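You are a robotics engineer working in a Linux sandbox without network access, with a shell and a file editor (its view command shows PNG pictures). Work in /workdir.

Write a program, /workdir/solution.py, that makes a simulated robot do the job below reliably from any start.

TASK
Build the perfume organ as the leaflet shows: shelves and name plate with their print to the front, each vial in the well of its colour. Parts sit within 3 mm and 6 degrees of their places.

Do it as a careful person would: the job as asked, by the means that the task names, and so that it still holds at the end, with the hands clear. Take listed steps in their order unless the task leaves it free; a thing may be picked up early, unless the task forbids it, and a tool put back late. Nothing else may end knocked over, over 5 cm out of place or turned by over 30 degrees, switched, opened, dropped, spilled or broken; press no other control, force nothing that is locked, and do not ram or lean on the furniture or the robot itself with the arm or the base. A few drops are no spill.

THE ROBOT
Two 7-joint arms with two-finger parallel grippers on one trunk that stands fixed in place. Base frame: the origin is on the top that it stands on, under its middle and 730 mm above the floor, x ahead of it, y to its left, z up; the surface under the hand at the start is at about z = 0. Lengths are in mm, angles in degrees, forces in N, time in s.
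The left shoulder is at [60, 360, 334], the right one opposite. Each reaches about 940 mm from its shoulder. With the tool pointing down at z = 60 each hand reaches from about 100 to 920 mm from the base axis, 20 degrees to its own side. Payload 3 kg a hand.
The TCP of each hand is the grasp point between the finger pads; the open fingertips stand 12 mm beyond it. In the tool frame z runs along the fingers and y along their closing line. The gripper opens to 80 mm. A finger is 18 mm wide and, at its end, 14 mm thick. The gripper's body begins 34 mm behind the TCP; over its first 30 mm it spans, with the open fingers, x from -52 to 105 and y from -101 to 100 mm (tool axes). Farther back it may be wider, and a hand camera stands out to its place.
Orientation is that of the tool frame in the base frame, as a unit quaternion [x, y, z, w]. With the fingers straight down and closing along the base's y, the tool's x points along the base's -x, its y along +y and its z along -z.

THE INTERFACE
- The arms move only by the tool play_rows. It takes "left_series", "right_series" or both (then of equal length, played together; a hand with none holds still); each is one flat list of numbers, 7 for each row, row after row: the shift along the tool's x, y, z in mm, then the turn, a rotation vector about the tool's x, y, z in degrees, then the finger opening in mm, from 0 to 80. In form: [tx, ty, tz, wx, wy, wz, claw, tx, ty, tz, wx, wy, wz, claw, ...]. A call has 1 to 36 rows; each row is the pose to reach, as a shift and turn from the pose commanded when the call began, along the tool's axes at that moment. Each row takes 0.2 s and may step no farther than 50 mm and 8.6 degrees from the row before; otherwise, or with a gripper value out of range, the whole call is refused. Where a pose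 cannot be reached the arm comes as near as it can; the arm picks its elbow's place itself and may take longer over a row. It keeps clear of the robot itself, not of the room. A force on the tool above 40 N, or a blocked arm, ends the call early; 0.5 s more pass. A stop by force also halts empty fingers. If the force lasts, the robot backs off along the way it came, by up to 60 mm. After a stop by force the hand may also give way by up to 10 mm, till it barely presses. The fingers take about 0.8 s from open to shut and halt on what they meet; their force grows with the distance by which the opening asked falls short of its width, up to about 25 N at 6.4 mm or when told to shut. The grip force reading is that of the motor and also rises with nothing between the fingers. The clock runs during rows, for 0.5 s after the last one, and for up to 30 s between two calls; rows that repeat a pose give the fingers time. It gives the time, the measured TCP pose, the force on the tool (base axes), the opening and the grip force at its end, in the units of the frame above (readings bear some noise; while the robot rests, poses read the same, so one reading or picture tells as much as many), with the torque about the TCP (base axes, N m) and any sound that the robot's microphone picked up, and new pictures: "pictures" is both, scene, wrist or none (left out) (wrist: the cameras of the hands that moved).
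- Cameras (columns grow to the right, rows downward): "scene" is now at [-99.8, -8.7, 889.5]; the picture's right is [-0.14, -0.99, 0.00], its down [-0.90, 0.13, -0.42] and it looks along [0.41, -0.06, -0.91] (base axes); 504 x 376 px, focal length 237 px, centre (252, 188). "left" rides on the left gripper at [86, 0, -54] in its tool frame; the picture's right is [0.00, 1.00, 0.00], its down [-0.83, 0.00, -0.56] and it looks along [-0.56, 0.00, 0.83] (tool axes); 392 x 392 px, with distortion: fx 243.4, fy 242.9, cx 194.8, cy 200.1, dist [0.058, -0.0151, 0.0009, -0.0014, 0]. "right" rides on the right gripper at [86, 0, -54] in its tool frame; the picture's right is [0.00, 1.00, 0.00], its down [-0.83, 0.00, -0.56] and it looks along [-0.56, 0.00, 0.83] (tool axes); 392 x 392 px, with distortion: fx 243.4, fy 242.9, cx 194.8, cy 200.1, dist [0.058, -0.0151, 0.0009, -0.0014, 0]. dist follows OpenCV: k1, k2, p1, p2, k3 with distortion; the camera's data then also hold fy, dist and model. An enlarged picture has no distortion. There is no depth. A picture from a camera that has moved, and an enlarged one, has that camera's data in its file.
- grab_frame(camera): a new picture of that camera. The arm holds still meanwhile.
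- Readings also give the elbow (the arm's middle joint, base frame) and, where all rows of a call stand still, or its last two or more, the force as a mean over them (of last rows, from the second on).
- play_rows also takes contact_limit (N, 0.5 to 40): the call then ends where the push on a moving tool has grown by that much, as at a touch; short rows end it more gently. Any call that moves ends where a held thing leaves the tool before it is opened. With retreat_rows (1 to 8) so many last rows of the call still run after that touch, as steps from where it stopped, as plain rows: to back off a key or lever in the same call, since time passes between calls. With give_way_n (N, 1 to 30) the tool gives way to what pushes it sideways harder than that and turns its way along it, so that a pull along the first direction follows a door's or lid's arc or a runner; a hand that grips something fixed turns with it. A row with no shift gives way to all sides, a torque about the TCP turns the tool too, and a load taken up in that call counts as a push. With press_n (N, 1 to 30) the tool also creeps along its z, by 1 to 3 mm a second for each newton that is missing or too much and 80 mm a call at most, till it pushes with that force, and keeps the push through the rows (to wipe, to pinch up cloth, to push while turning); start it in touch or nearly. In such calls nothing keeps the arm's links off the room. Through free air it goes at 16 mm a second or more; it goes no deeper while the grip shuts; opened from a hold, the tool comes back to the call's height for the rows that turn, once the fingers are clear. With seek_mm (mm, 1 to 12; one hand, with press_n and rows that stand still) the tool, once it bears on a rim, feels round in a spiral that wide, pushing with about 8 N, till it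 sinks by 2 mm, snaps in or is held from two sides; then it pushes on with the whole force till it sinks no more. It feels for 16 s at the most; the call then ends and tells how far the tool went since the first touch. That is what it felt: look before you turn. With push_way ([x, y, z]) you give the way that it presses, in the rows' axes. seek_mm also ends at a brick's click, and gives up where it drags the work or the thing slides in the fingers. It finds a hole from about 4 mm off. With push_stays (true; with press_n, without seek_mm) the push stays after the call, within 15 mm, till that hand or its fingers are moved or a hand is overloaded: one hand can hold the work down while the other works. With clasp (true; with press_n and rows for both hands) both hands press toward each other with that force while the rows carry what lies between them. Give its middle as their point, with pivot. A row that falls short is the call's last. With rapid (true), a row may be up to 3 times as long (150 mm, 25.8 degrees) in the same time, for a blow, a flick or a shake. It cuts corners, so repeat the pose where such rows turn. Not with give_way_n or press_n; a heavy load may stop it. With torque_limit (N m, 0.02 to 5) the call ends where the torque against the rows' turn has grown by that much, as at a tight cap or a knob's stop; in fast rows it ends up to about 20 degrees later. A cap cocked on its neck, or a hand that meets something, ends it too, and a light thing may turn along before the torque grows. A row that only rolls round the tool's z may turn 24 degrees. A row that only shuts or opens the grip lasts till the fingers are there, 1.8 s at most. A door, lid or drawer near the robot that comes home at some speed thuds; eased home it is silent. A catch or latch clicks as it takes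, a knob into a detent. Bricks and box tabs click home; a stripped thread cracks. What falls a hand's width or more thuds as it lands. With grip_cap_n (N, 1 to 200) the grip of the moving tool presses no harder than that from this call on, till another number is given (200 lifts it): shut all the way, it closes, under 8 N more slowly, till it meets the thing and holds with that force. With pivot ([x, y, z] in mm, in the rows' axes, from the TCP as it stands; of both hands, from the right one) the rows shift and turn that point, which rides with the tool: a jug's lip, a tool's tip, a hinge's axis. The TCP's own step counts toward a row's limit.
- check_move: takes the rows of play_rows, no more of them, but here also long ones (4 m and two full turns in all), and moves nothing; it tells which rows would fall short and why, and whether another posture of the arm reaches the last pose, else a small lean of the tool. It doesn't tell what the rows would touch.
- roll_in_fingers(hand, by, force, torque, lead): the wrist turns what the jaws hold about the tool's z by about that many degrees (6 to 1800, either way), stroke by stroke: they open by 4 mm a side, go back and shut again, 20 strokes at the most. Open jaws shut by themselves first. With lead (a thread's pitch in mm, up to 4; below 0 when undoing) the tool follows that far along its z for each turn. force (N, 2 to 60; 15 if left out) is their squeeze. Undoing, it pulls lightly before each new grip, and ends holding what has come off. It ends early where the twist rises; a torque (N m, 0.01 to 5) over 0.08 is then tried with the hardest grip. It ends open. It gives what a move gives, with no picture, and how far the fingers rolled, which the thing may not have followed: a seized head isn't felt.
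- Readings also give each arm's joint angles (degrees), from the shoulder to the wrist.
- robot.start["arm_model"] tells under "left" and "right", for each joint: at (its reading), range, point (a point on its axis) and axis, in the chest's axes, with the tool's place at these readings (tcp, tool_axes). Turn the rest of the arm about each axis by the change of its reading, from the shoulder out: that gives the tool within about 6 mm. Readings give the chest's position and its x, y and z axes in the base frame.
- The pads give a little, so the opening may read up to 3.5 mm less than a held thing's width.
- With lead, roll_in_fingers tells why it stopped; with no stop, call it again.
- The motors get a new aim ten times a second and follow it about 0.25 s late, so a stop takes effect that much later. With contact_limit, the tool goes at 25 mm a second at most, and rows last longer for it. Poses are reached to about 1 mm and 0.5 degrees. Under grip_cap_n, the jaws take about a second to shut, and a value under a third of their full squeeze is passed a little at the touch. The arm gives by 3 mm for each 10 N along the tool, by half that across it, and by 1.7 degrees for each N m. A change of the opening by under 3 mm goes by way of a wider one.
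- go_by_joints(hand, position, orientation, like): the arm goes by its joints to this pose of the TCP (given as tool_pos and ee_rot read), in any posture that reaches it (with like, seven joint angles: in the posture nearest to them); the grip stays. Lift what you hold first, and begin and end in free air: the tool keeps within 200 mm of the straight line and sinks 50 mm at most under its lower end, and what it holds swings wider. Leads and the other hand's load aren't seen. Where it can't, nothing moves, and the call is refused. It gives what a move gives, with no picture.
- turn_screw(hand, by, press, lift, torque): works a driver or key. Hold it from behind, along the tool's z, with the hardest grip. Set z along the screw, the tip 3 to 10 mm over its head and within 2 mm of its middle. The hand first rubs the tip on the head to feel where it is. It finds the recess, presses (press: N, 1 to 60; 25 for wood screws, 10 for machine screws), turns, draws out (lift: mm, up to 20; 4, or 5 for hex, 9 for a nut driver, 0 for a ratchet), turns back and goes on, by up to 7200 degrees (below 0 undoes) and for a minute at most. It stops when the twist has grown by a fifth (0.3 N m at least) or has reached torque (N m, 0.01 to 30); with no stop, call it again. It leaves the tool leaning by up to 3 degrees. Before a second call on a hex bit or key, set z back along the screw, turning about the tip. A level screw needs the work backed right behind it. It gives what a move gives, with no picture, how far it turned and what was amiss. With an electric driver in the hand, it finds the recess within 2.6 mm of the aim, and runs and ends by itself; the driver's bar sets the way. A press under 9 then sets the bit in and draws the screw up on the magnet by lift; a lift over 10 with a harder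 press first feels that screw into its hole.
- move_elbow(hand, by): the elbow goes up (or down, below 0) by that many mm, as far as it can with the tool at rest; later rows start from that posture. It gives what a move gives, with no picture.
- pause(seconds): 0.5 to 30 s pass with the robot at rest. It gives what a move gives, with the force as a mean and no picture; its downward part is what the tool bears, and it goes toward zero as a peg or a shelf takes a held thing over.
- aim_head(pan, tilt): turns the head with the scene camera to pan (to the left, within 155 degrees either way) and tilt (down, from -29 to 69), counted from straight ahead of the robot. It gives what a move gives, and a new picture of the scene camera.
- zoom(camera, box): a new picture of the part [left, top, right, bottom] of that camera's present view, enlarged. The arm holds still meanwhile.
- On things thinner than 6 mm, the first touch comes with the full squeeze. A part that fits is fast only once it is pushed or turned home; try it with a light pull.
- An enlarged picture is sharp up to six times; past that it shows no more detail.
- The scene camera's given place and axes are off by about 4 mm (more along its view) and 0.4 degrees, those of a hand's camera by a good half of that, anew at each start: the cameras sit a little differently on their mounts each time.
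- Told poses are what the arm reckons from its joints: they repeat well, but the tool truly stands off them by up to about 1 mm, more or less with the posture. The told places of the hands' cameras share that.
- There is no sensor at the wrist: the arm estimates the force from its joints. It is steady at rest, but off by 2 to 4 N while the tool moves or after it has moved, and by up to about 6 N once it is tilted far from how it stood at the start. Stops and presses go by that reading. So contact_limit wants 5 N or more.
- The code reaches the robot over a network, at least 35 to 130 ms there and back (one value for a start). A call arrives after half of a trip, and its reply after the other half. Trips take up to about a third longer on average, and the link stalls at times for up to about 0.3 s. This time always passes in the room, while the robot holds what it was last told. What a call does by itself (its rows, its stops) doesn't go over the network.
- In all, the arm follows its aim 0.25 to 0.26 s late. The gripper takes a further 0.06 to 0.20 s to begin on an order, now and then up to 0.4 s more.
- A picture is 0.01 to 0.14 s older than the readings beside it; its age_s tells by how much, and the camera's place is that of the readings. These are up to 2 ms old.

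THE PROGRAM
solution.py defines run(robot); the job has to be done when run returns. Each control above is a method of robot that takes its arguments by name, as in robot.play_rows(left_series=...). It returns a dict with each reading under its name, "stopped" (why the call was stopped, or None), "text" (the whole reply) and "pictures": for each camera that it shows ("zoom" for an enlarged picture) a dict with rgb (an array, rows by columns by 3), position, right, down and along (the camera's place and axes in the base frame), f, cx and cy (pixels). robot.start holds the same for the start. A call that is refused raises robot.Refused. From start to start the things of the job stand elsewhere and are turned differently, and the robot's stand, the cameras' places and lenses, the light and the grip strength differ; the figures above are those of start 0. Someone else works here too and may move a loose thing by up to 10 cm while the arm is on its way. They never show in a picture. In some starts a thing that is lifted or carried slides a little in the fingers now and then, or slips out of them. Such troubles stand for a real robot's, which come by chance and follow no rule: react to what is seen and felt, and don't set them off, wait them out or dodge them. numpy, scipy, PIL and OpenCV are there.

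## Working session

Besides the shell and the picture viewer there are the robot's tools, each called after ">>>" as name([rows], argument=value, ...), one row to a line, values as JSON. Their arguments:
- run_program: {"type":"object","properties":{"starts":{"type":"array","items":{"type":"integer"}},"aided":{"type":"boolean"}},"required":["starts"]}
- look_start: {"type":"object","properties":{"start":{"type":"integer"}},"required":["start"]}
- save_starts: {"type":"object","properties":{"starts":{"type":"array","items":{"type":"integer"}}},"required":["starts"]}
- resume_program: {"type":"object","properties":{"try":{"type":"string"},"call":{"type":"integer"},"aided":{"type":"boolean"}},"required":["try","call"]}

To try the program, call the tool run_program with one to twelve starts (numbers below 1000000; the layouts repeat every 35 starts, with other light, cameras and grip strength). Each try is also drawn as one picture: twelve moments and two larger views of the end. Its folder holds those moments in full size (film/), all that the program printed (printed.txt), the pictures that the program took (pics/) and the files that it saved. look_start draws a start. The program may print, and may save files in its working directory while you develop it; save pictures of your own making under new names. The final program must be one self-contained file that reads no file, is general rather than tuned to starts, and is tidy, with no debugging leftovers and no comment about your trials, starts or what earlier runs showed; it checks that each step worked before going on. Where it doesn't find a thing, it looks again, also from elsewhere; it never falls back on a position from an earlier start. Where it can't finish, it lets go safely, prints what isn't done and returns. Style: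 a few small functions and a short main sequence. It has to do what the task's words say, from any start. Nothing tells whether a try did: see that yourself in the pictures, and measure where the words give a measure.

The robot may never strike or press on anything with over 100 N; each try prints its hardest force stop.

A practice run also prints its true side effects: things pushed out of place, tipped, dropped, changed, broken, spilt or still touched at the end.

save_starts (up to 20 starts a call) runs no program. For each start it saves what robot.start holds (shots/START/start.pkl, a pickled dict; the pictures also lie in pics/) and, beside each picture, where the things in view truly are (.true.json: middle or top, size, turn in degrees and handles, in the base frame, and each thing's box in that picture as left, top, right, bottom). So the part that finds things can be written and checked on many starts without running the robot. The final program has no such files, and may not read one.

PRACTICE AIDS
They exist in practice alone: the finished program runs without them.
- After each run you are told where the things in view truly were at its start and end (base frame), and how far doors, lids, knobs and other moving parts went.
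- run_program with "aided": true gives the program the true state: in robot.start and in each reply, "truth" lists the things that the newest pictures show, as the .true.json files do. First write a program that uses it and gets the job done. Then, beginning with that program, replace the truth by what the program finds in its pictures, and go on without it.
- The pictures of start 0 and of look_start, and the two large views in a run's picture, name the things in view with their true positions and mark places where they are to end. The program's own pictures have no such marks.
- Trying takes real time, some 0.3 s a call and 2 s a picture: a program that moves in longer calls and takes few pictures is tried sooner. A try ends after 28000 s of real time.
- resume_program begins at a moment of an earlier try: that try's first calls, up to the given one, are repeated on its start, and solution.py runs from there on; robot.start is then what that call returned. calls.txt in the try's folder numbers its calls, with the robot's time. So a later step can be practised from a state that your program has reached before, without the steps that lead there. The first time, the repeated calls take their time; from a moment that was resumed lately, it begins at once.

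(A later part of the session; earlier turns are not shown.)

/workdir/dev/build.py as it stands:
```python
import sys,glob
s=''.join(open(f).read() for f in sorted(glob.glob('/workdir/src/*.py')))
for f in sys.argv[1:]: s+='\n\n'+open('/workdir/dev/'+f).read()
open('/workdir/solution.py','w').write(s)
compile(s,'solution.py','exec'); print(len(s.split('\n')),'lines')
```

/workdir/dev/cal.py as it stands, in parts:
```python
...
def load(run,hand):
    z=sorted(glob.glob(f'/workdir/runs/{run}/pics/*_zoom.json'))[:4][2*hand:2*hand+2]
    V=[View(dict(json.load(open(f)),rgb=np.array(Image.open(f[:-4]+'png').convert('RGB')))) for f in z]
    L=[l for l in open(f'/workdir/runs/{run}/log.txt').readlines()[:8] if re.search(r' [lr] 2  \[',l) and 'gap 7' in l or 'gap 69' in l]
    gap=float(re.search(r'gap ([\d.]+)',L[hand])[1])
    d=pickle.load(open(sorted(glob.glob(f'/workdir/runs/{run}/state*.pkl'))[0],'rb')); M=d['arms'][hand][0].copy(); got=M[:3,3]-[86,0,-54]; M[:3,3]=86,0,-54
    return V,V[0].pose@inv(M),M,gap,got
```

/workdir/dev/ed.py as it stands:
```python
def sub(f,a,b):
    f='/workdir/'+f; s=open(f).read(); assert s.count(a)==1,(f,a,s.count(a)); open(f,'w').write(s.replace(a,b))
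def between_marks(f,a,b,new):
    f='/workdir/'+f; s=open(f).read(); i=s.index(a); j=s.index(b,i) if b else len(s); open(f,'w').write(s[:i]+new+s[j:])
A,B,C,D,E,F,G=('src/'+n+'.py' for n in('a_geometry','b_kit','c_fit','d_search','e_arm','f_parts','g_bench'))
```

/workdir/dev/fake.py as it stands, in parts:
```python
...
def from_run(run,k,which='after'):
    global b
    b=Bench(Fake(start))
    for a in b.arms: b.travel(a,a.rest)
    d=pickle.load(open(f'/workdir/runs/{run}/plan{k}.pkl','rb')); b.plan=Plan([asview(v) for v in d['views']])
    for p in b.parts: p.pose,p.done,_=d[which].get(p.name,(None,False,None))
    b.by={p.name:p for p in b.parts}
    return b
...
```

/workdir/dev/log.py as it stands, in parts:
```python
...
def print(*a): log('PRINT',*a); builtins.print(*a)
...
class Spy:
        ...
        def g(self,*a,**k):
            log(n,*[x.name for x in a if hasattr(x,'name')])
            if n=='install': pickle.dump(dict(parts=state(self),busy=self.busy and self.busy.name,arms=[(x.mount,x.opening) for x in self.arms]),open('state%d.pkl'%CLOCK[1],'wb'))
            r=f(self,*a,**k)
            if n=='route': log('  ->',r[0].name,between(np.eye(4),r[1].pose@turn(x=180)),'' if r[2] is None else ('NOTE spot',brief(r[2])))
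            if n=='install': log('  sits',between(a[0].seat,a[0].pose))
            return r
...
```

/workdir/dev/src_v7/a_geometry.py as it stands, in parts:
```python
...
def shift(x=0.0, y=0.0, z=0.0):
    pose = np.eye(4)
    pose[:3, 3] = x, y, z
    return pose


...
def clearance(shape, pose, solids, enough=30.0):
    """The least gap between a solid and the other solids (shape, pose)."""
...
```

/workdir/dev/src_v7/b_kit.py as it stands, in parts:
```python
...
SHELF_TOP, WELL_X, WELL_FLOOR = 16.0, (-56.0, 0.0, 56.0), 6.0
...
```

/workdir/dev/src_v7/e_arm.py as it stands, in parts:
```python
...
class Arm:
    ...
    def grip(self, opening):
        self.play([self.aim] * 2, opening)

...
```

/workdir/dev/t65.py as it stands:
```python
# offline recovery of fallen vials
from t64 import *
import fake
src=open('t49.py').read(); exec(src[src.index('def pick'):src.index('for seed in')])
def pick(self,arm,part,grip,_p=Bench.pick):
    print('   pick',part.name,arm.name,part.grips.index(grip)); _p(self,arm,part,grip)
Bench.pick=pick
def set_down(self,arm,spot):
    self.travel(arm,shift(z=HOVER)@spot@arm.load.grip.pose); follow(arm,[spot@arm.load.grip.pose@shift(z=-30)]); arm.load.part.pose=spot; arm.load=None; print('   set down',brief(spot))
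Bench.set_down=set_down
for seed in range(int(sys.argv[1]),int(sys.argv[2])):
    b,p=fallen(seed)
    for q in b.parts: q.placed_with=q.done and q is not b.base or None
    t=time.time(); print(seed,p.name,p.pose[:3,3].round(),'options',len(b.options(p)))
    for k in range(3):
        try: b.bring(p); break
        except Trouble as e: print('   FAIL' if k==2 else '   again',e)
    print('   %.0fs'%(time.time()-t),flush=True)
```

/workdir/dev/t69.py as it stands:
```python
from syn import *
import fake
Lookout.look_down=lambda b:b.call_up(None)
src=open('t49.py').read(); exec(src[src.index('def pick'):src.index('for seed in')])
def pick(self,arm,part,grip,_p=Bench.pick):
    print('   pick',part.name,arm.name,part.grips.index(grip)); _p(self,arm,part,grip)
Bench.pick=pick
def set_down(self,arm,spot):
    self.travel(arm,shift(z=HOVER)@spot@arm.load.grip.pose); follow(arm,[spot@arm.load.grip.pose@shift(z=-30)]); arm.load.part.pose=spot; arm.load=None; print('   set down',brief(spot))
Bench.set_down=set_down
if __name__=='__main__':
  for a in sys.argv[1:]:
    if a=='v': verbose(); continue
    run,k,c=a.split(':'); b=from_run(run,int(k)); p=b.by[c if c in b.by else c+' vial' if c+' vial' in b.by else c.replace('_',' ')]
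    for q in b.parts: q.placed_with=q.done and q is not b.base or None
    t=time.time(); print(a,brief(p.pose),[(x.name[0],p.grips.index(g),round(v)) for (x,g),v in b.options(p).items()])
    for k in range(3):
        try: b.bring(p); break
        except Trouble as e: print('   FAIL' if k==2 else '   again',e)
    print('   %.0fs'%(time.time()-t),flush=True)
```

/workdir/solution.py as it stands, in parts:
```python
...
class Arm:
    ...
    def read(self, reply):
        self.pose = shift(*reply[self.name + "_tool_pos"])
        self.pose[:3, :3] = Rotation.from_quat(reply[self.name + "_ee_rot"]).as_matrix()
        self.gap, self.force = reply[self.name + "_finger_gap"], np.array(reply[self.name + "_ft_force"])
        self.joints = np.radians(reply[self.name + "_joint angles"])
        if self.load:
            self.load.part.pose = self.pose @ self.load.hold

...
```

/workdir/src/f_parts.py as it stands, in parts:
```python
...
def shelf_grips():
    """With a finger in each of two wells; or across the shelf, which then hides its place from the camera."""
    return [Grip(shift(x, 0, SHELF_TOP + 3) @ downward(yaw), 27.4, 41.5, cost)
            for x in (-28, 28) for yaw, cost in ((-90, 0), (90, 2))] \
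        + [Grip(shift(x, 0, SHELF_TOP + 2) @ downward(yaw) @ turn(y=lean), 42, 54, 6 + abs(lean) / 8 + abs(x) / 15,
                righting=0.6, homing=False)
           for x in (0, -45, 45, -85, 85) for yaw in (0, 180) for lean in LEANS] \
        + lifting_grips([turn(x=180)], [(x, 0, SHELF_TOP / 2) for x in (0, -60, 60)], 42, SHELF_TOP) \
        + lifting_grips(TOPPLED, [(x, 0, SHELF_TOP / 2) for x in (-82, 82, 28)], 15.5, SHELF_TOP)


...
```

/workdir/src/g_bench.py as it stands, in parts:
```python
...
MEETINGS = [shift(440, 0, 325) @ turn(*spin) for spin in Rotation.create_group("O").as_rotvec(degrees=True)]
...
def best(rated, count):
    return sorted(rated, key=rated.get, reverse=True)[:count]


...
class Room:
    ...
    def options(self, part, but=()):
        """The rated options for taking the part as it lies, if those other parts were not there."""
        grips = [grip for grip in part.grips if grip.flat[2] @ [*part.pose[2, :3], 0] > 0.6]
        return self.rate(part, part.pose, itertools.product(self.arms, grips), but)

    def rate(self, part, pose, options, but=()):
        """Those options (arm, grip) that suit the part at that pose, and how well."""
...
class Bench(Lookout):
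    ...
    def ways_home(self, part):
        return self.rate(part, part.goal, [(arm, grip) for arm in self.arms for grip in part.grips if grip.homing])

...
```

```bash
cd /workdir/dev; cat > t79.py <<'E'
from t69 import *
b=from_run('046_start13',4); P=pickle.load(open('/tmp/p13.pkl','rb')); p=b.by['teal shelf']; p.pose=P['teal shelf']
for q in b.parts: q.placed_with=q.done and q is not b.base or None
here=b.options(p); home=b.ways_home(p); I=p.grips.index
print('home',[(a.name[0],I(g),round(v)) for (a,g),v in home.items()])
poses=[m@shift(*-p.shape.middle) for m in MEETINGS]
for k,pose in enumerate(poses):
    gives,takes=(b.rate(p,pose,[(arm,grip) for arm,grip in best(o,36) for x,y,z in [(pose@grip.pose)[:3,2]] if .5*x-.87*y*arm.outward>least and z<.1]) for o,least in ((here,.6),(home,-.4)))
    if gives and takes:
        print(k,pose[:3,:3].round().astype(int).tolist(),[(a.name[0],I(g),round(v)) for (a,g),v in gives.items()],[(a.name[0],I(g),round(v)) for (a,g),v in takes.items()])
        print('    ',[(g[0].name[0],I(g[1]),I(t[1]),round(clearance(*g[1].hand,[t[1].hand]))) for g in gives for t in takes if g[0] is not t[0]])
E
python3 t79.py 2>&1 | cut -c1-500
```

```text
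home [('l', 0, 24), ('l', 2, 24), ('r', 0, 24), ('r', 2, 24)]
2 [[-1, 0, 0], [0, -1, 0], [0, 0, 1]] [('l', 98, 12), ('l', 104, 12), ('l', 92, 14), ('l', 103, 12)] [('l', 0, 24), ('l', 2, 24)]
     []
3 [[1, 0, 0], [0, 1, 0], [0, 0, 1]] [('r', 93, 16), ('r', 107, 12), ('r', 106, 12), ('r', 94, 8), ('r', 95, 14), ('r', 100, 12), ('r', 101, 12)] [('r', 0, 24), ('r', 2, 24)]
     []
15 [[0, 1, 0], [-1, 0, 0], [0, 0, 1]] [('l', 98, 12), ('l', 100, 12), ('l', 104, 12), ('l', 106, 12), ('r', 103, 12), ('r', 107, 12), ('r', 91, 14), ('r', 95, 14), ('r', 101, 7), ('l', 92, 8), ('l', 94, 8)] [('l', 0, 24), ('l', 2, 24), ('r', 0, 24), ('r', 2, 24)]
     [('l', 98, 0, 5), ('l', 98, 2, -20), ('l', 100, 0, 5), ('l', 100, 2, -20), ('l', 104, 0, -19), ('l', 104, 2, -21), ('l', 106, 0, -19), ('l', 106, 2, -21), ('r', 103, 0, -2), ('r', 103, 2, -21), ('r', 107, 0, -2), ('r', 107, 2, -21), ('r', 91, 0, -20), ('r', 91, 2, 5), ('r', 95, 0, -20), ('r', 95, 2, 5), ('r', 101, 0, 9), ('r', 101, 2, -3), ('l', 92, 0, -3), ('l', 92, 2, 9), ('l', 94, 0, -3), ('l', 94, 2, 9)]
16 [[0, 0, -1], [0, 1, 0], [1, 0, 0]] [('r', 102, 14), ('r', 93, 16), ('r', 90, 16), ('r', 103, 12), ('r', 107, 12), ('r', 91, 14), ('r', 95, 14), ('r', 101, 12), ('r', 96, 15)] [('l', 0, 24), ('l', 2, 24), ('r', 0, 24), ('r', 2, 24)]
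     [('r', 102, 0, 0), ('r', 102, 2, -21), ('r', 93, 0, -2), ('r', 93, 2, 5), ('r', 90, 0, -2), ('r', 90, 2, 5), ('r', 103, 0, -2), ('r', 103, 2, -21), ('r', 107, 0, -2), ('r', 107, 2, -21), ('r', 91, 0, -20), ('r', 91, 2, 5), ('r', 95, 0, -20), ('r', 95, 2, 5), ('r', 101, 0, 9), ('r', 101, 2, -3), ('r', 96, 0, 5), ('r', 96, 2, -2)]
21 [[0, 0, -1], [0, -1, 0], [-1, 0, 0]] [('l', 99, 15), ('l', 105, 14), ('l', 98, 12), ('l', 100, 12), ('l', 104, 12), ('l', 106, 12), ('l', 93, 16), ('l', 92, 14), ('l', 94, 14)] [('l', 0, 24), ('l', 2, 24), ('r', 0, 24), ('r', 2, 24)]
     [('l', 99, 0, 5), ('l', 99, 2, -2), ('l', 105, 0, 0), ('l', 105, 2, -21), ('l', 98, 0, 5), ('l', 98, 2, -20), ('l', 100, 0, 5), ('l', 100, 2, -20), ('l', 104, 0, -19), ('l', 104, 2, -21), ('l', 106, 0, -19), ('l', 106, 2, -21), ('l', 93, 0, -2), ('l', 93, 2, 5), ('l', 92, 0, -3), ('l', 92, 2, 9), ('l', 94, 0, -3), ('l', 94, 2, 9)]
```

```bash
cd /workdir/dev; cat > e64.py <<'E'
from ed import *
sub(F,'for x in (-82, 82, 28)], 15.5, SHELF_TOP)','for x in (-82, 82)], 15.5, 0)')
E
python3 e64.py; python3 t79.py 2>&1 | grep -A1 "^15" | cut -c1-700;  timeout 200 python3 t77.py 2>&1 | cut -c1-200
```

```text
15 [[0, 1, 0], [-1, 0, 0], [0, 0, 1]] [('r', 85, 14), ('r', 89, 14), ('l', 92, 12), ('l', 94, 12), ('l', 88, 7), ('l', 86, 7), ('r', 95, 6), ('r', 91, 6)] [('l', 0, 24), ('l', 2, 24), ('r', 0, 24), ('r', 2, 24)]
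     [('r', 85, 0, -20), ('r', 85, 2, 7), ('r', 89, 0, -20), ('r', 89, 2, 7), ('l', 92, 0, 7), ('l', 92, 2, -20), ('l', 94, 0, 7), ('l', 94, 2, -20), ('l', 88, 0, -2), ('l', 88, 2, 11), ('l', 86, 0, -2), ('l', 86, 2, 11), ('r', 95, 0, 11), ('r', 95, 2, -2), ('r', 91, 0, 11), ('r', 91, 2, -2)]
[406.6   -0.07   0.3  -94.09   0.     0.  ] [  -4.72 -130.78   24.81]
[('l', 86, 6), ('l', 87, 10), ('l', 88, 7), ('l', 89, 14), ('l', 91, -1), ('l', 92, 12), ('l', 93, 15), ('l', 94, 12), ('l', 95, 12), ('r', 84, 16), ('r', 85, 14), ('r', 86, 14), ('r', 87, 16), ('r', 
   pick teal shelf right 84
   pick teal shelf left 2
   meet [[0, 0, -1], [0, 1, 0], [1, 0, 0]] giver z [0. 1. 0.] x [-0.  0.  1.] taker 2 [ 1. -0.  0.] [-0. -1.  0.]
   put left
5.3643622398376465
```

```bash
cd /workdir/dev; export OMP_NUM_THREADS=1 OPENBLAS_NUM_THREADS=1; (timeout 420 python3 t65.py 0 20 > /tmp/a.txt 2>&1 &) ; timeout 420 python3 t65.py 20 40 > /tmp/b.txt 2>&1; sleep 5; cat /tmp/a.txt /tmp/b.txt | grep -cE "put "; cat /tmp/a.txt /tmp/b.txt | grep -E "FAIL|Error|SWING" | cut -c1-150; tail -3 /tmp/a.txt /tmp/b.txt | cut -c1-150
```

```text
31
   FAIL no hand can move the yellow vial as things stand
   FAIL no hand can move the orange vial as things stand
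   FAIL no hand can move the red vial as things stand
tail: option used in invalid context -- 3
```

```bash
cd /workdir/dev; cat /tmp/a.txt | cut -c1-110 | tail -n 12; echo; cat /tmp/b.txt | cut -c1-110 | tail -n 12; pgrep -fa t65; grep -cE "^[0-9]" /tmp/a.txt /tmp/b.txt; grep -E "^ +[0-9]+s|[0-9]s$" /tmp/a.txt /tmp/b.txt | awk '{print $NF}' | tr '\n' ' '
```

```text
18 blue vial [ 243. -162.   26.] options 25
   pick blue vial left 95
   pick blue vial right 17
   meet [[1, 0, 0], [0, 1, 0], [0, 0, 1]] giver z [ 0.3 -0.9 -0. ] x [-0.9 -0.3  0. ] taker 17 [-0.1  0.4 -0.9
   put right
   35s
19 pink vial [ 475. -162.   14.] options 4
   pick pink vial right 26
   pick pink vial left 0
   meet [[0, 0, -1], [0, -1, 0], [-1, 0, 0]] giver z [-0.3  0.9 -0. ] x [-0.9 -0.3  0. ] taker 0 [1. 0. 0.] [-
   put left
   5s

   pick pink vial left 0
   meet [[-1, 0, 0], [0, -1, 0], [0, 0, 1]] giver z [-0.  1. -0.] x [-0. -0. -1.] taker 0 [ 0.  0. -1.] [-0.  
   put left
   26s
33 white vial [ 361. -165.   26.] options 22
   pick white vial right 64
   set down [342.  266.   25.7 180.   90.    0. ]
   pick white vial right 29
   pick white vial left 0
   meet [[-1, 0, 0], [0, -1, 0], [0, 0, 1]] giver z [-0.  1. -0.] x [-0. -0. -1.] taker 0 [ 0.  0. -1.] [-0.  
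   put left
   19s
/tmp/a.txt:20
/tmp/b.txt:14
31s 13s 19s 11s 12s 24s 26s 26s 33s 6s 6s 24s 7s 42s 32s 6s 26s 33s 35s 5s 12s 101s 75s 46s 8s 11s 17s 35s 10s 10s 6s 37s 26s 19s 
```

```bash
cd /workdir; rm -rf dev/src_v8; cp -r src dev/src_v8; python3 dev/build.py log.py; python3 -c "
import ast;ast.parse(open('solution.py').read());print('ok')"; wc -l solution.py
```

```text
1587 lines
ok
1586 solution.py
```

>>> run_program(starts=[20,21,22,23,24,46,49,50,52,53])

```text
start 20: the program ran to its end; ended at 1061 s after 800 calls; force stops 0; side effects: none; picture: runs/047_start20/film.png
truly, at the start (base frame, mm): organ base middle [336.0, -20.0, 8.0], turned -177.0 degrees; stepped side middle [387.0, -363.0, 52.0], turned -85.0 degrees; stepped side middle [391.0, -409.0, 52.0], turned -85.0 degrees; green organ shelf middle [338.0, 262.0, 20.0], turned -91.0 degrees; black essence vial middle [450.0, -254.0, 43.0], turned -85.0 degrees; red essence vial middle [301.0, -212.0, 43.0], turned -85.0 degrees; blue essence vial middle [383.0, -315.0, 43.0], turned -85.0 degrees; pink organ shelf middle [408.0, 261.0, 20.0], turned -91.0 degrees; pink essence vial middle [445.0, -199.0, 43.0], turned -85.0 degrees; purple essence vial middle [311.0, -322.0, 43.0], turned -85.0 degrees; white essence vial middle [378.0, -260.0, 43.0], turned -85.0 degrees; cream organ shelf middle [219.0, 251.0, 18.0], turned -120.0 degrees; yellow essence vial middle [373.0, -205.0, 43.0], turned -85.0 degrees; orange essence vial middle [455.0, -308.0, 43.0], turned -85.0 degrees; green essence vial middle [306.0, -267.0, 43.0], turned -85.0 degrees; name plate middle [478.0, 260.0, 21.0], turned -91.0 degrees
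truly, at the end (base frame, mm): organ base middle [336.0, -20.0, 8.0], turned -177.0 degrees; stepped side middle [242.0, -41.0, 54.0], turned -177.0 degrees; stepped side middle [431.0, -32.0, 54.0], turned -177.0 degrees; green organ shelf middle [335.0, 7.0, 40.0], turned -177.0 degrees; black essence vial middle [390.0, 9.0, 72.0], turned -176.0 degrees; red essence vial middle [335.0, 7.0, 72.0], turned -176.0 degrees; blue essence vial middle [279.0, 4.0, 72.0], turned -176.0 degrees; pink organ shelf middle [337.0, -36.0, 68.0], turned -177.0 degrees; pink essence vial middle [394.0, -34.0, 100.0], turned -177.0 degrees; purple essence vial middle [338.0, -37.0, 100.0], turned -177.0 degrees; white essence vial middle [281.0, -39.0, 100.0], turned -176.0 degrees; cream organ shelf middle [338.0, -81.0, 96.0], turned -177.0 degrees; yellow essence vial middle [394.0, -79.0, 128.0], turned -176.0 degrees; orange essence vial middle [338.0, -81.0, 128.0], turned -177.0 degrees; green essence vial middle [283.0, -83.0, 128.0], turned -176.0 degrees; name plate middle [332.0, 52.0, 24.0], turned -177.0 degrees
not done: []

start 21: the program crashed; ended at 26 s after 23 calls; force stops 0; side effects: none; picture: runs/047_start21/film.png
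truly, at the start (base frame, mm): organ base middle [395.0, -1.0, 8.0], turned -93.0 degrees; stepped side middle [374.0, -368.0, 52.0], turned -95.0 degrees; stepped side middle [370.0, -414.0, 52.0], turned -95.0 degrees; green organ shelf middle [188.0, 142.0, 8.0], turned 90.0 degrees; black essence vial middle [455.0, -272.0, 43.0], turned -95.0 degrees; red essence vial middle [317.0, -204.0, 43.0], turned -95.0 degrees; blue essence vial middle [379.0, -320.0, 43.0], turned -95.0 degrees; pink organ shelf middle [408.0, 317.0, 20.0], turned -92.0 degrees; pink essence vial middle [460.0, -217.0, 43.0], turned -95.0 degrees; purple essence vial middle [307.0, -314.0, 43.0], turned -95.0 degrees; white essence vial middle [384.0, -266.0, 43.0], turned -95.0 degrees; cream organ shelf middle [240.0, 351.0, 19.0], turned 162.0 degrees; yellow essence vial middle [389.0, -211.0, 43.0], turned -95.0 degrees; orange essence vial middle [450.0, -327.0, 43.0], turned -95.0 degrees; green essence vial middle [312.0, -259.0, 43.0], turned -95.0 degrees; name plate middle [491.0, 272.0, 21.0], turned -90.0 degrees
truly, at the end (base frame, mm): organ base middle [395.0, -1.0, 8.0], turned -93.0 degrees; stepped side middle [374.0, -368.0, 52.0], turned -95.0 degrees; stepped side middle [370.0, -414.0, 52.0], turned -95.0 degrees; green organ shelf middle [188.0, 142.0, 8.0], turned 90.0 degrees; black essence vial middle [455.0, -272.0, 43.0], turned -95.0 degrees; red essence vial middle [317.0, -204.0, 43.0], turned -95.0 degrees; blue essence vial middle [379.0, -320.0, 43.0], turned -95.0 degrees; pink organ shelf middle [408.0, 317.0, 20.0], turned -92.0 degrees; pink essence vial middle [460.0, -217.0, 43.0], turned -95.0 degrees; purple essence vial middle [307.0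, -314.0, 43.0], turned -95.0 degrees; white essence vial middle [384.0, -266.0, 43.0], turned -95.0 degrees; cream organ shelf middle [240.0, 351.0, 19.0], turned 162.0 degrees; yellow essence vial middle [389.0, -211.0, 43.0], turned -95.0 degrees; orange essence vial middle [450.0, -327.0, 43.0], turned -95.0 degrees; green essence vial middle [312.0, -259.0, 43.0], turned -95.0 degrees; name plate middle [491.0, 272.0, 21.0], turned -90.0 degrees
^^^^^^^^^^^^^^
  File "solution.py", line 1471, in attempt
    return work()
  File "solution.py", line 1458, in build
    self.take_stock() if self.ready else self.get_ready()
                                         ~~~~~~~~~~~~~~^^
  File "solution.py", line 1181, in get_ready
    self.survey()
    ~~~~~~~~~~~^^
  File "solution.py", line 1533, in survey
    try: _survey(self)
         ~~~~~~~^^^^^^
  File "solution.py", line 1076, in survey
    merit, pose = plan.locate(part.shape, part.rests, doubt, self.solids(*merits) + FIXTURES, part.pose, part.mirages)
                  ~~~~~~~~~~~^^^^^^^^^^^^^^^^^^^^^^^^^^^^^^^^^^^^^^^^^^^^^^^^^^^^^^^^^^^^^^^^^^^^^^^^^^^^^^^^^^^^^^^^^
  File "solution.py", line 503, in locate
    found = [(0 if before is None else 1.12 * self.judge(shape, before, spread(3, 1), solids)[0], before),
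            ^^^^^^^^^^^^^^^^^^^^^^^^^^^^^^^^^^^^^^^^^^^^^^^^^^^^^^^^^^^^^^^^^^^^^^^^^^^^^^^^^^^^^^^^^^^^^^
             *self.search(shape, rests[0], doubt, solids, mirages)]
             ^^^^^^^^^^^^^^^^^^^^^^^^^^^^^^^^^^^^^^^^^^^^^^^^^^^^^^
  File "solution.py", line 493, in search
    merit, pose = self.judge(shape, guess, doubt, solids)
                  ~~~~~~~~~~^^^^^^^^^^^^^^^^^^^^^^^^^^^^^
  File "solution.py", line 477, in judge
    pose, share = fit(shape, guess, [self], doubt, solids)
                  ~~~^^^^^^^^^^^^^^^^^^^^^^^^^^^^^^^^^^^^^
  File "solution.py", line 1518, in fit
    r=_fit(shape,guess,views,doubt,solids)
  File "solution.py", line 376, in fit
    scans = [s for s in (Scan(shape, pose, v, solids, 0) for v in views) if len(s.at)]
                        ^^^^^^^^^^^^^^^^^^^^^^^^^^^^^^^^^^^^^^^^^^^^^^^^
  File "solution.py", line 376, in <genexpr>
    scans = [s for s in (Scan(shape, pose, v, solids, 0) for v in views) if len(s.at)]
                         ~~~~^^^^^^^^^^^^^^^^^^^^^^^^^^^
  File "solution.py", line 325, in __init__
    self.local, self.at, along = telling_edges(shape, pose, view, solids)
                                 ~~~~~~~~~~~~~^^^^^^^^^^^^^^^^^^^^^^^^^^^
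  File "solution.py", line 304, in telling_edges
    outline = shape.outline(carry(inv(pose), view.eye))
  File "solution.py", line 148, in outline
    flanks.append(line((*foot, z0 + 1), (*foot, z1 - 1), 2.0))
                  ~~~~^^^^^^^^^^^^^^^^^^^^^^^^^^^^^^^^^^^^^^^
  File "solution.py", line 83, in line
    n = max(2, int(norm(b - a) / pitch))
               ~~~^^^^^^^^^^^^^^^^^^^^^
ValueError: cannot convert float NaN to integer

start 22: the program ran to its end; ended at 419 s after 192 calls; force stops 0; side effects: none; picture: runs/047_start22/film.png
truly, at the start (base frame, mm): organ base middle [387.0, 66.0, 8.0], turned -86.0 degrees; stepped side middle [323.0, -318.0, 52.0], turned -111.0 degrees; stepped side middle [307.0, -362.0, 52.0], turned -111.0 degrees; green organ shelf middle [337.0, 348.0, 20.0], turned -88.0 degrees; black essence vial middle [427.0, -248.0, 43.0], turned -111.0 degrees; red essence vial middle [311.0, -145.0, 43.0], turned -111.0 degrees; blue essence vial middle [340.0, -274.0, 43.0], turned -111.0 degrees; pink organ shelf middle [422.0, 398.0, 20.0], turned 91.0 degrees; pink essence vial middle [446.0, -196.0, 43.0], turned -111.0 degrees; purple essence vial middle [273.0, -248.0, 43.0], turned -111.0 degrees; white essence vial middle [359.0, -222.0, 43.0], turned -111.0 degrees; cream organ shelf middle [238.0, 414.0, 20.0], turned 105.0 degrees; yellow essence vial middle [379.0, -171.0, 43.0], turned -111.0 degrees; orange essence vial middle [407.0, -299.0, 43.0], turned -111.0 degrees; green essence vial middle [292.0, -197.0, 43.0], turned -111.0 degrees; name plate middle [477.0, 353.0, 21.0], turned -88.0 degrees
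truly, at the end (base frame, mm): organ base middle [387.0, 66.0, 8.0], turned -86.0 degrees; stepped side middle [397.0, 162.0, 54.0], turned -86.0 degrees; stepped side middle [409.0, -28.0, 54.0], turned -86.0 degrees; green organ shelf middle [337.0, 348.0, 20.0], turned -88.0 degrees; black essence vial middle [427.0, -248.0, 43.0], turned -111.0 degrees; red essence vial middle [311.0, -145.0, 43.0], turned -111.0 degrees; blue essence vial middle [340.0, -274.0, 43.0], turned -111.0 degrees; pink organ shelf middle [422.0, 398.0, 20.0], turned 91.0 degrees; pink essence vial middle [446.0, -196.0, 43.0], turned -111.0 degrees; purple essence vial middle [273.0, -248.0, 43.0], turned -111.0 degrees; white essence vial middle [359.0, -222.0, 43.0], turned -111.0 degrees; cream organ shelf middle [238.0, 414.0, 20.0], turned 105.0 degrees; yellow essence vial middle [379.0, -171.0, 43.0], turned -111.0 degrees; orange essence vial middle [407.0, -299.0, 43.0], turned -111.0 degrees; green essence vial middle [292.0, -197.0, 43.0], turned -111.0 degrees; name plate middle [477.0, 353.0, 21.0], turned -88.0 degrees
no hand can move the cream shelf as things stand
no hand can move the cream shelf as things stand
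no hand can move the cream shelf as things stand
no hand can move the cream shelf as things stand
no hand can move the cream shelf as things stand
no hand can move the cream shelf as things stand
no hand can move the cream shelf as things stand
no hand can move the cream shelf as things stand
not done: ['cream shelf', 'rose shelf', 'teal shelf', 'yellow vial', 'orange vial', 'green vial', 'pink vial', 'purple vial', 'white vial', 'black vial', 'red vial', 'blue vial', 'name plate']

start 23: the program ran to its end; ended at 1799 s after 1261 calls; force stops 0; side effects: none; picture: runs/047_start23/film.png
truly, at the start (base frame, mm): organ base middle [257.0, 33.0, 8.0], turned 3.0 degrees; stepped side middle [370.0, -312.0, 52.0], turned -80.0 degrees; stepped side middle [378.0, -357.0, 52.0], turned -80.0 degrees; green organ shelf middle [341.0, 300.0, 20.0], turned -91.0 degrees; black essence vial middle [423.0, -198.0, 43.0], turned -80.0 degrees; red essence vial middle [272.0, -169.0, 43.0], turned -80.0 degrees; blue essence vial middle [362.0, -265.0, 43.0], turned -80.0 degrees; pink organ shelf middle [411.0, 299.0, 20.0], turned -91.0 degrees; pink essence vial middle [413.0, -144.0, 43.0], turned -80.0 degrees; purple essence vial middle [291.0, -277.0, 43.0], turned -80.0 degrees; white essence vial middle [352.0, -211.0, 43.0], turned -80.0 degrees; cream organ shelf middle [227.0, 307.0, 19.0], turned -123.0 degrees; yellow essence vial middle [343.0, -156.0, 43.0], turned -80.0 degrees; orange essence vial middle [433.0, -252.0, 43.0], turned -80.0 degrees; green essence vial middle [281.0, -223.0, 43.0], turned -80.0 degrees; name plate middle [481.0, 298.0, 21.0], turned -91.0 degrees
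truly, at the end (base frame, mm): organ base middle [184.0, -34.0, 8.0], turned 6.0 degrees; stepped side middle [463.0, 1.0, 48.0], turned 0.0 degrees; stepped side middle [390.0, -1.0, 48.0], turned 0.0 degrees; green organ shelf middle [341.0, 300.0, 20.0], turned -91.0 degrees; black essence vial middle [423.0, -198.0, 43.0], turned -80.0 degrees; red essence vial middle [272.0, -169.0, 43.0], turned -80.0 degrees; blue essence vial middle [362.0, -265.0, 43.0], turned -80.0 degrees; pink organ shelf middle [411.0, 299.0, 20.0], turned -91.0 degrees; pink essence vial middle [413.0, -144.0, 43.0], turned -80.0 degrees; purple essence vial middle [291.0, -277.0, 43.0], turned -80.0 degrees; white essence vial middle [352.0, -211.0, 43.0], turned -80.0 degrees; cream organ shelf middle [227.0, 307.0, 19.0], turned -123.0 degrees; yellow essence vial middle [343.0, -156.0, 43.0], turned -80.0 degrees; orange essence vial middle [433.0, -252.0, 43.0], turned -80.0 degrees; green essence vial middle [281.0, -223.0, 43.0], turned -80.0 degrees; name plate middle [481.0, 298.0, 21.0], turned -91.0 degrees
the left side cannot be got into a good grip
the left side cannot be got into a good grip
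the left side cannot be got into a good grip
the left side cannot be got into a good grip
the left side cannot be got into a good grip
the left side cannot be got into a good grip
the left side cannot be got into a good grip
the left side cannot be got into a good grip
not done: ['left side', 'right side', 'cream shelf', 'rose shelf', 'teal shelf', 'yellow vial', 'orange vial', 'green vial', 'pink vial', 'purple vial', 'white vial', 'black vial', 'red vial', 'blue vial', 'name plate']

start 24: the program ran to its end; ended at 735 s after 960 calls; force stops 0; side effects: none; picture: runs/047_start24/film.png
truly, at the start (base frame, mm): organ base middle [308.0, -5.0, 8.0], turned 178.0 degrees; stepped side middle [263.0, -350.0, 52.0], turned -114.0 degrees; stepped side middle [244.0, -392.0, 52.0], turned -114.0 degrees; green organ shelf middle [298.0, 265.0, 20.0], turned -90.0 degrees; black essence vial middle [370.0, -286.0, 43.0], turned -114.0 degrees; red essence vial middle [261.0, -177.0, 43.0], turned -114.0 degrees; blue essence vial middle [282.0, -307.0, 43.0], turned -114.0 degrees; pink organ shelf middle [132.0, 76.0, 8.0], turned -84.0 degrees; pink essence vial middle [393.0, -235.0, 43.0], turned -114.0 degrees; purple essence vial middle [217.0, -277.0, 43.0], turned -114.0 degrees; white essence vial middle [305.0, -256.0, 43.0], turned -114.0 degrees; cream organ shelf middle [213.0, 349.0, 20.0], turned 76.0 degrees; yellow essence vial middle [327.0, -206.0, 43.0], turned -114.0 degrees; orange essence vial middle [348.0, -336.0, 43.0], turned -114.0 degrees; green essence vial middle [239.0, -227.0, 43.0], turned -114.0 degrees; name plate middle [438.0, 265.0, 21.0], turned -90.0 degrees
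truly, at the end (base frame, mm): organ base middle [308.0, -5.0, 8.0], turned 178.0 degrees; stepped side middle [263.0, -350.0, 52.0], turned -114.0 degrees; stepped side middle [244.0, -392.0, 52.0], turned -114.0 degrees; green organ shelf middle [298.0, 265.0, 20.0], turned -90.0 degrees; black essence vial middle [370.0, -286.0, 43.0], turned -114.0 degrees; red essence vial middle [261.0, -177.0, 43.0], turned -114.0 degrees; blue essence vial middle [282.0, -307.0, 43.0], turned -114.0 degrees; pink organ shelf middle [132.0, 76.0, 8.0], turned -84.0 degrees; pink essence vial middle [393.0, -235.0, 43.0], turned -114.0 degrees; purple essence vial middle [217.0, -277.0, 43.0], turned -114.0 degrees; white essence vial middle [305.0, -256.0, 43.0], turned -114.0 degrees; cream organ shelf middle [213.0, 349.0, 20.0], turned 76.0 degrees; yellow essence vial middle [327.0, -206.0, 43.0], turned -114.0 degrees; orange essence vial middle [348.0, -336.0, 43.0], turned -114.0 degrees; green essence vial middle [239.0, -227.0, 43.0], turned -114.0 degrees; name plate middle [438.0, 265.0, 21.0], turned -90.0 degrees
no hand can move the left side as things stand
no hand can move the left side as things stand
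no hand can move the left side as things stand
no hand can move the left side as things stand
no hand can move the left side as things stand
no hand can move the left side as things stand
no hand can move the left side as things stand
no hand can move the left side as things stand
not done: ['left side', 'right side', 'cream shelf', 'rose shelf', 'teal shelf', 'yellow vial', 'orange vial', 'green vial', 'pink vial', 'purple vial', 'white vial', 'black vial', 'red vial', 'blue vial', 'name plate']

start 46: the program ran to its end; ended at 487 s after 213 calls; force stops 0; side effects: none; picture: runs/047_start46/film.png
truly, at the start (base frame, mm): organ base middle [313.0, 2.0, 8.0], turned 1.0 degrees; stepped side middle [367.0, -338.0, 52.0], turned -87.0 degrees; stepped side middle [370.0, -384.0, 52.0], turned -87.0 degrees; green organ shelf middle [342.0, 257.0, 20.0], turned -94.0 degrees; black essence vial middle [434.0, -232.0, 43.0], turned -87.0 degrees; red essence vial middle [287.0, -184.0, 43.0], turned -87.0 degrees; blue essence vial middle [365.0, -290.0, 43.0], turned -87.0 degrees; pink organ shelf middle [412.0, 253.0, 20.0], turned -94.0 degrees; pink essence vial middle [431.0, -177.0, 43.0], turned -87.0 degrees; purple essence vial middle [293.0, -294.0, 43.0], turned -87.0 degrees; white essence vial middle [362.0, -235.0, 43.0], turned -87.0 degrees; cream organ shelf middle [218.0, 342.0, 17.0], turned -140.0 degrees; yellow essence vial middle [359.0, -180.0, 43.0], turned -87.0 degrees; orange essence vial middle [437.0, -287.0, 43.0], turned -87.0 degrees; green essence vial middle [290.0, -239.0, 43.0], turned -87.0 degrees; name plate middle [482.0, 248.0, 21.0], turned -94.0 degrees
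truly, at the end (base frame, mm): organ base middle [313.0, 2.0, 8.0], turned 1.0 degrees; stepped side middle [218.0, 17.0, 54.0], turned 1.0 degrees; stepped side middle [408.0, 21.0, 54.0], turned 1.0 degrees; green organ shelf middle [342.0, 257.0, 20.0], turned -94.0 degrees; black essence vial middle [434.0, -232.0, 43.0], turned -87.0 degrees; red essence vial middle [287.0, -184.0, 43.0], turned -87.0 degrees; blue essence vial middle [365.0, -290.0, 43.0], turned -87.0 degrees; pink organ shelf middle [412.0, 253.0, 20.0], turned -94.0 degrees; pink essence vial middle [431.0, -177.0, 43.0], turned -87.0 degrees; purple essence vial middle [293.0, -294.0, 43.0], turned -87.0 degrees; white essence vial middle [362.0, -235.0, 43.0], turned -87.0 degrees; cream organ shelf middle [218.0, 342.0, 17.0], turned -140.0 degrees; yellow essence vial middle [359.0, -180.0, 43.0], turned -87.0 degrees; orange essence vial middle [437.0, -287.0, 43.0], turned -87.0 degrees; green essence vial middle [290.0, -239.0, 43.0], turned -87.0 degrees; name plate middle [482.0, 248.0, 21.0], turned -94.0 degrees
no hand can move the cream shelf as things stand
no hand can move the cream shelf as things stand
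no hand can move the cream shelf as things stand
no hand can move the cream shelf as things stand
no hand can move the cream shelf as things stand
no hand can move the cream shelf as things stand
no hand can move the cream shelf as things stand
no hand can move the cream shelf as things stand
not done: ['cream shelf', 'rose shelf', 'teal shelf', 'yellow vial', 'orange vial', 'green vial', 'pink vial', 'purple vial', 'white vial', 'black vial', 'red vial', 'blue vial', 'name plate']

start 49: the program ran to its end; ended at 959 s after 764 calls; force stops 0; side effects: none; picture: runs/047_start49/film.png
truly, at the start (base frame, mm): organ base middle [398.0, 3.0, 8.0], turned -87.0 degrees; stepped side middle [370.0, -354.0, 52.0], turned -90.0 degrees; stepped side middle [370.0, -400.0, 52.0], turned -90.0 degrees; green organ shelf middle [235.0, 344.0, 19.0], turned -148.0 degrees; black essence vial middle [442.0, -251.0, 43.0], turned -90.0 degrees; red essence vial middle [299.0, -196.0, 43.0], turned -90.0 degrees; blue essence vial middle [370.0, -306.0, 43.0], turned -90.0 degrees; pink organ shelf middle [448.0, 352.0, 20.0], turned -91.0 degrees; pink essence vial middle [443.0, -196.0, 43.0], turned -90.0 degrees; purple essence vial middle [298.0, -306.0, 43.0], turned -90.0 degrees; white essence vial middle [370.0, -251.0, 43.0], turned -90.0 degrees; cream organ shelf middle [185.0, 92.0, 15.0], turned -123.0 degrees; yellow essence vial middle [371.0, -196.0, 43.0], turned -90.0 degrees; orange essence vial middle [442.0, -306.0, 43.0], turned -90.0 degrees; green essence vial middle [298.0, -251.0, 43.0], turned -90.0 degrees; name plate middle [488.0, 265.0, 21.0], turned -90.0 degrees
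truly, at the end (base frame, mm): organ base middle [398.0, 3.0, 8.0], turned -87.0 degrees; stepped side middle [419.0, -91.0, 54.0], turned -87.0 degrees; stepped side middle [409.0, 99.0, 54.0], turned -87.0 degrees; green organ shelf middle [370.0, 1.0, 40.0], turned -87.0 degrees; black essence vial middle [367.0, 56.0, 72.0], turned -87.0 degrees; red essence vial middle [370.0, 1.0, 72.0], turned -86.0 degrees; blue essence vial middle [373.0, -55.0, 72.0], turned -87.0 degrees; pink organ shelf middle [414.0, 4.0, 68.0], turned -87.0 degrees; pink essence vial middle [411.0, 59.0, 100.0], turned -87.0 degrees; purple essence vial middle [414.0, 3.0, 100.0], turned -87.0 degrees; white essence vial middle [418.0, -52.0, 100.0], turned -87.0 degrees; cream organ shelf middle [458.0, 7.0, 96.0], turned -87.0 degrees; yellow essence vial middle [455.0, 62.0, 128.0], turned -87.0 degrees; orange essence vial middle [458.0, 7.0, 128.0], turned -87.0 degrees; green essence vial middle [461.0, -50.0, 128.0], turned -87.0 degrees; name plate middle [326.0, 0.0, 24.0], turned -87.0 degrees
not done: []

start 50: the program ran to its end; ended at 1392 s after 968 calls; force stops 1, the hardest at 40 N; side effects: none; picture: runs/047_start50/film.png
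truly, at the start (base frame, mm): organ base middle [351.0, -14.0, 8.0], turned 21.0 degrees; stepped side middle [344.0, -351.0, 52.0], turned -89.0 degrees; stepped side middle [346.0, -397.0, 52.0], turned -89.0 degrees; green organ shelf middle [348.0, 268.0, 20.0], turned -89.0 degrees; black essence vial middle [414.0, -246.0, 43.0], turned -89.0 degrees; red essence vial middle [269.0, -195.0, 43.0], turned -89.0 degrees; blue essence vial middle [343.0, -303.0, 43.0], turned -89.0 degrees; pink organ shelf middle [418.0, 269.0, 20.0], turned -89.0 degrees; pink essence vial middle [413.0, -191.0, 43.0], turned -89.0 degrees; purple essence vial middle [271.0, -305.0, 43.0], turned -89.0 degrees; white essence vial middle [342.0, -248.0, 43.0], turned -89.0 degrees; cream organ shelf middle [195.0, 272.0, 14.0], turned 74.0 degrees; yellow essence vial middle [341.0, -193.0, 43.0], turned -89.0 degrees; orange essence vial middle [415.0, -301.0, 43.0], turned -89.0 degrees; green essence vial middle [270.0, -250.0, 43.0], turned -89.0 degrees; name plate middle [488.0, 270.0, 21.0], turned -89.0 degrees
truly, at the end (base frame, mm): organ base middle [351.0, -14.0, 8.0], turned 21.0 degrees; stepped side middle [256.0, -33.0, 54.0], turned 21.0 degrees; green organ shelf middle [361.0, -40.0, 40.0], turned 21.0 degrees; black essence vial middle [309.0, -60.0, 72.0], turned 35.0 degrees; red essence vial middle [361.0, -40.0, 72.0], turned 22.0 degrees; blue essence vial middle [413.0, -20.0, 72.0], turned 22.0 degrees; pink organ shelf middle [346.0, 0.0, 68.0], turned 21.0 degrees; pink essence vial middle [294.0, -19.0, 100.0], turned 22.0 degrees; purple essence vial middle [346.0, 0.0, 100.0], turned 22.0 degrees; white essence vial middle [399.0, 21.0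, 100.0], turned 22.0 degrees; cream organ shelf middle [330.0, 42.0, 96.0], turned 21.0 degrees; yellow essence vial middle [277.0, 23.0, 128.0], turned 22.0 degrees; orange essence vial middle [330.0, 43.0, 128.0], turned 22.0 degrees; green essence vial middle [383.0, 62.0, 128.0], turned 22.0 degrees; name plate middle [377.0, -81.0, 24.0], turned 21.0 degrees
stopped in row 8 (right hand): the held thing left the tool; the commanded pose is now the measured one
no hand can move the cream shelf as things stand
stopped in row 7 (right hand): the held thing left the tool; the commanded pose is now the measured one
stopped in row 4 (right hand): the force on the tool passed its limit at 40 N (the readings are from after the stop); the commanded pose is now the measured one
stopped in row 28 (left hand): the held thing left the tool; the commanded pose is now the measured one
not done: []

start 52: the program ran to its end; ended at 986 s after 762 calls; force stops 0; side effects: none; picture: runs/047_start52/film.png
truly, at the start (base frame, mm): organ base middle [301.0, -27.0, 8.0], turned 80.0 degrees; stepped side middle [375.0, -365.0, 52.0], turned -85.0 degrees; stepped side middle [379.0, -411.0, 52.0], turned -85.0 degrees; green organ shelf middle [348.0, 265.0, 20.0], turned -90.0 degrees; black essence vial middle [438.0, -256.0, 43.0], turned -85.0 degrees; red essence vial middle [290.0, -213.0, 43.0], turned -85.0 degrees; blue essence vial middle [371.0, -317.0, 43.0], turned -85.0 degrees; pink organ shelf middle [418.0, 265.0, 20.0], turned -90.0 degrees; pink essence vial middle [434.0, -202.0, 43.0], turned -85.0 degrees; purple essence vial middle [299.0, -323.0, 43.0], turned -85.0 degrees; white essence vial middle [367.0, -262.0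, 43.0], turned -85.0 degrees; cream organ shelf middle [273.0, 299.0, 20.0], turned 82.0 degrees; yellow essence vial middle [362.0, -207.0, 43.0], turned -85.0 degrees; orange essence vial middle [443.0, -311.0, 43.0], turned -85.0 degrees; green essence vial middle [295.0, -268.0, 43.0], turned -85.0 degrees; name plate middle [488.0, 265.0, 21.0], turned -90.0 degrees
truly, at the end (base frame, mm): organ base middle [300.0, -27.0, 8.0], turned 81.0 degrees; stepped side middle [269.0, -118.0, 54.0], turned 81.0 degrees; stepped side middle [300.0, 69.0, 54.0], turned 80.0 degrees; green organ shelf middle [328.0, -32.0, 40.0], turned 81.0 degrees; black essence vial middle [318.0, -88.0, 72.0], turned 81.0 degrees; red essence vial middle [327.0, -33.0, 72.0], turned 81.0 degrees; blue essence vial middle [336.0, 23.0, 72.0], turned 81.0 degrees; pink organ shelf middle [284.0, -25.0, 68.0], turned 81.0 degrees; pink essence vial middle [275.0, -81.0, 100.0], turned 81.0 degrees; purple essence vial middle [285.0, -25.0, 100.0], turned 81.0 degrees; white essence vial middle [293.0, 30.0, 100.0], turned 81.0 degrees; cream organ shelf middle [241.0, -17.0, 96.0], turned 80.0 degrees; yellow essence vial middle [231.0, -72.0, 128.0], turned 80.0 degrees; orange essence vial middle [241.0, -17.0, 128.0], turned 81.0 degrees; green essence vial middle [250.0, 38.0, 128.0], turned 81.0 degrees; name plate middle [371.0, -39.0, 24.0], turned 81.0 degrees
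not done: []

start 53: the program ran to its end; ended at 1039 s after 804 calls; force stops 0; side effects: none; picture: runs/047_start53/film.png
truly, at the start (base frame, mm): organ base middle [327.0, 10.0, 8.0], turned 84.0 degrees; stepped side middle [388.0, -335.0, 52.0], turned -92.0 degrees; stepped side middle [387.0, -381.0, 52.0], turned -92.0 degrees; green organ shelf middle [342.0, 284.0, 20.0], turned -90.0 degrees; black essence vial middle [463.0, -234.0, 43.0], turned -92.0 degrees; red essence vial middle [321.0, -175.0, 43.0], turned -92.0 degrees; blue essence vial middle [390.0, -287.0, 43.0], turned -92.0 degrees; pink organ shelf middle [417.0, 343.0, 20.0], turned -89.0 degrees; pink essence vial middle [465.0, -179.0, 43.0], turned -92.0 degrees; purple essence vial middle [318.0, -285.0, 43.0], turned -92.0 degrees; white essence vial middle [391.0, -232.0, 43.0], turned -92.0 degrees; cream organ shelf middle [216.0, 310.0, 18.0], turned -49.0 degrees; yellow essence vial middle [393.0, -177.0, 43.0], turned -92.0 degrees; orange essence vial middle [462.0, -289.0, 43.0], turned -92.0 degrees; green essence vial middle [319.0, -230.0, 43.0], turned -92.0 degrees; name plate middle [482.0, 283.0, 21.0], turned -90.0 degrees
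truly, at the end (base frame, mm): organ base middle [327.0, 10.0, 8.0], turned 84.0 degrees; stepped side middle [321.0, 106.0, 54.0], turned 84.0 degrees; stepped side middle [301.0, -83.0, 54.0], turned 84.0 degrees; green organ shelf middle [356.0, 7.0, 40.0], turned 84.0 degrees; black essence vial middle [349.0, -48.0, 72.0], turned 83.0 degrees; red essence vial middle [356.0, 7.0, 72.0], turned 79.0 degrees; blue essence vial middle [361.0, 62.0, 72.0], turned 78.0 degrees; pink organ shelf middle [312.0, 12.0, 68.0], turned 84.0 degrees; pink essence vial middle [306.0, -43.0, 100.0], turned 84.0 degrees; purple essence vial middle [312.0, 11.0, 100.0], turned 84.0 degrees; white essence vial middle [318.0, 67.0, 100.0], turned 77.0 degrees; cream organ shelf middle [268.0, 16.0, 96.0], turned 84.0 degrees; yellow essence vial middle [261.0, -39.0, 128.0], turned 78.0 degrees; orange essence vial middle [268.0, 17.0, 128.0], turned 84.0 degrees; green essence vial middle [273.0, 73.0, 128.0], turned 72.0 degrees; name plate middle [398.0, 2.0, 24.0], turned 84.0 degrees
not done: []
```

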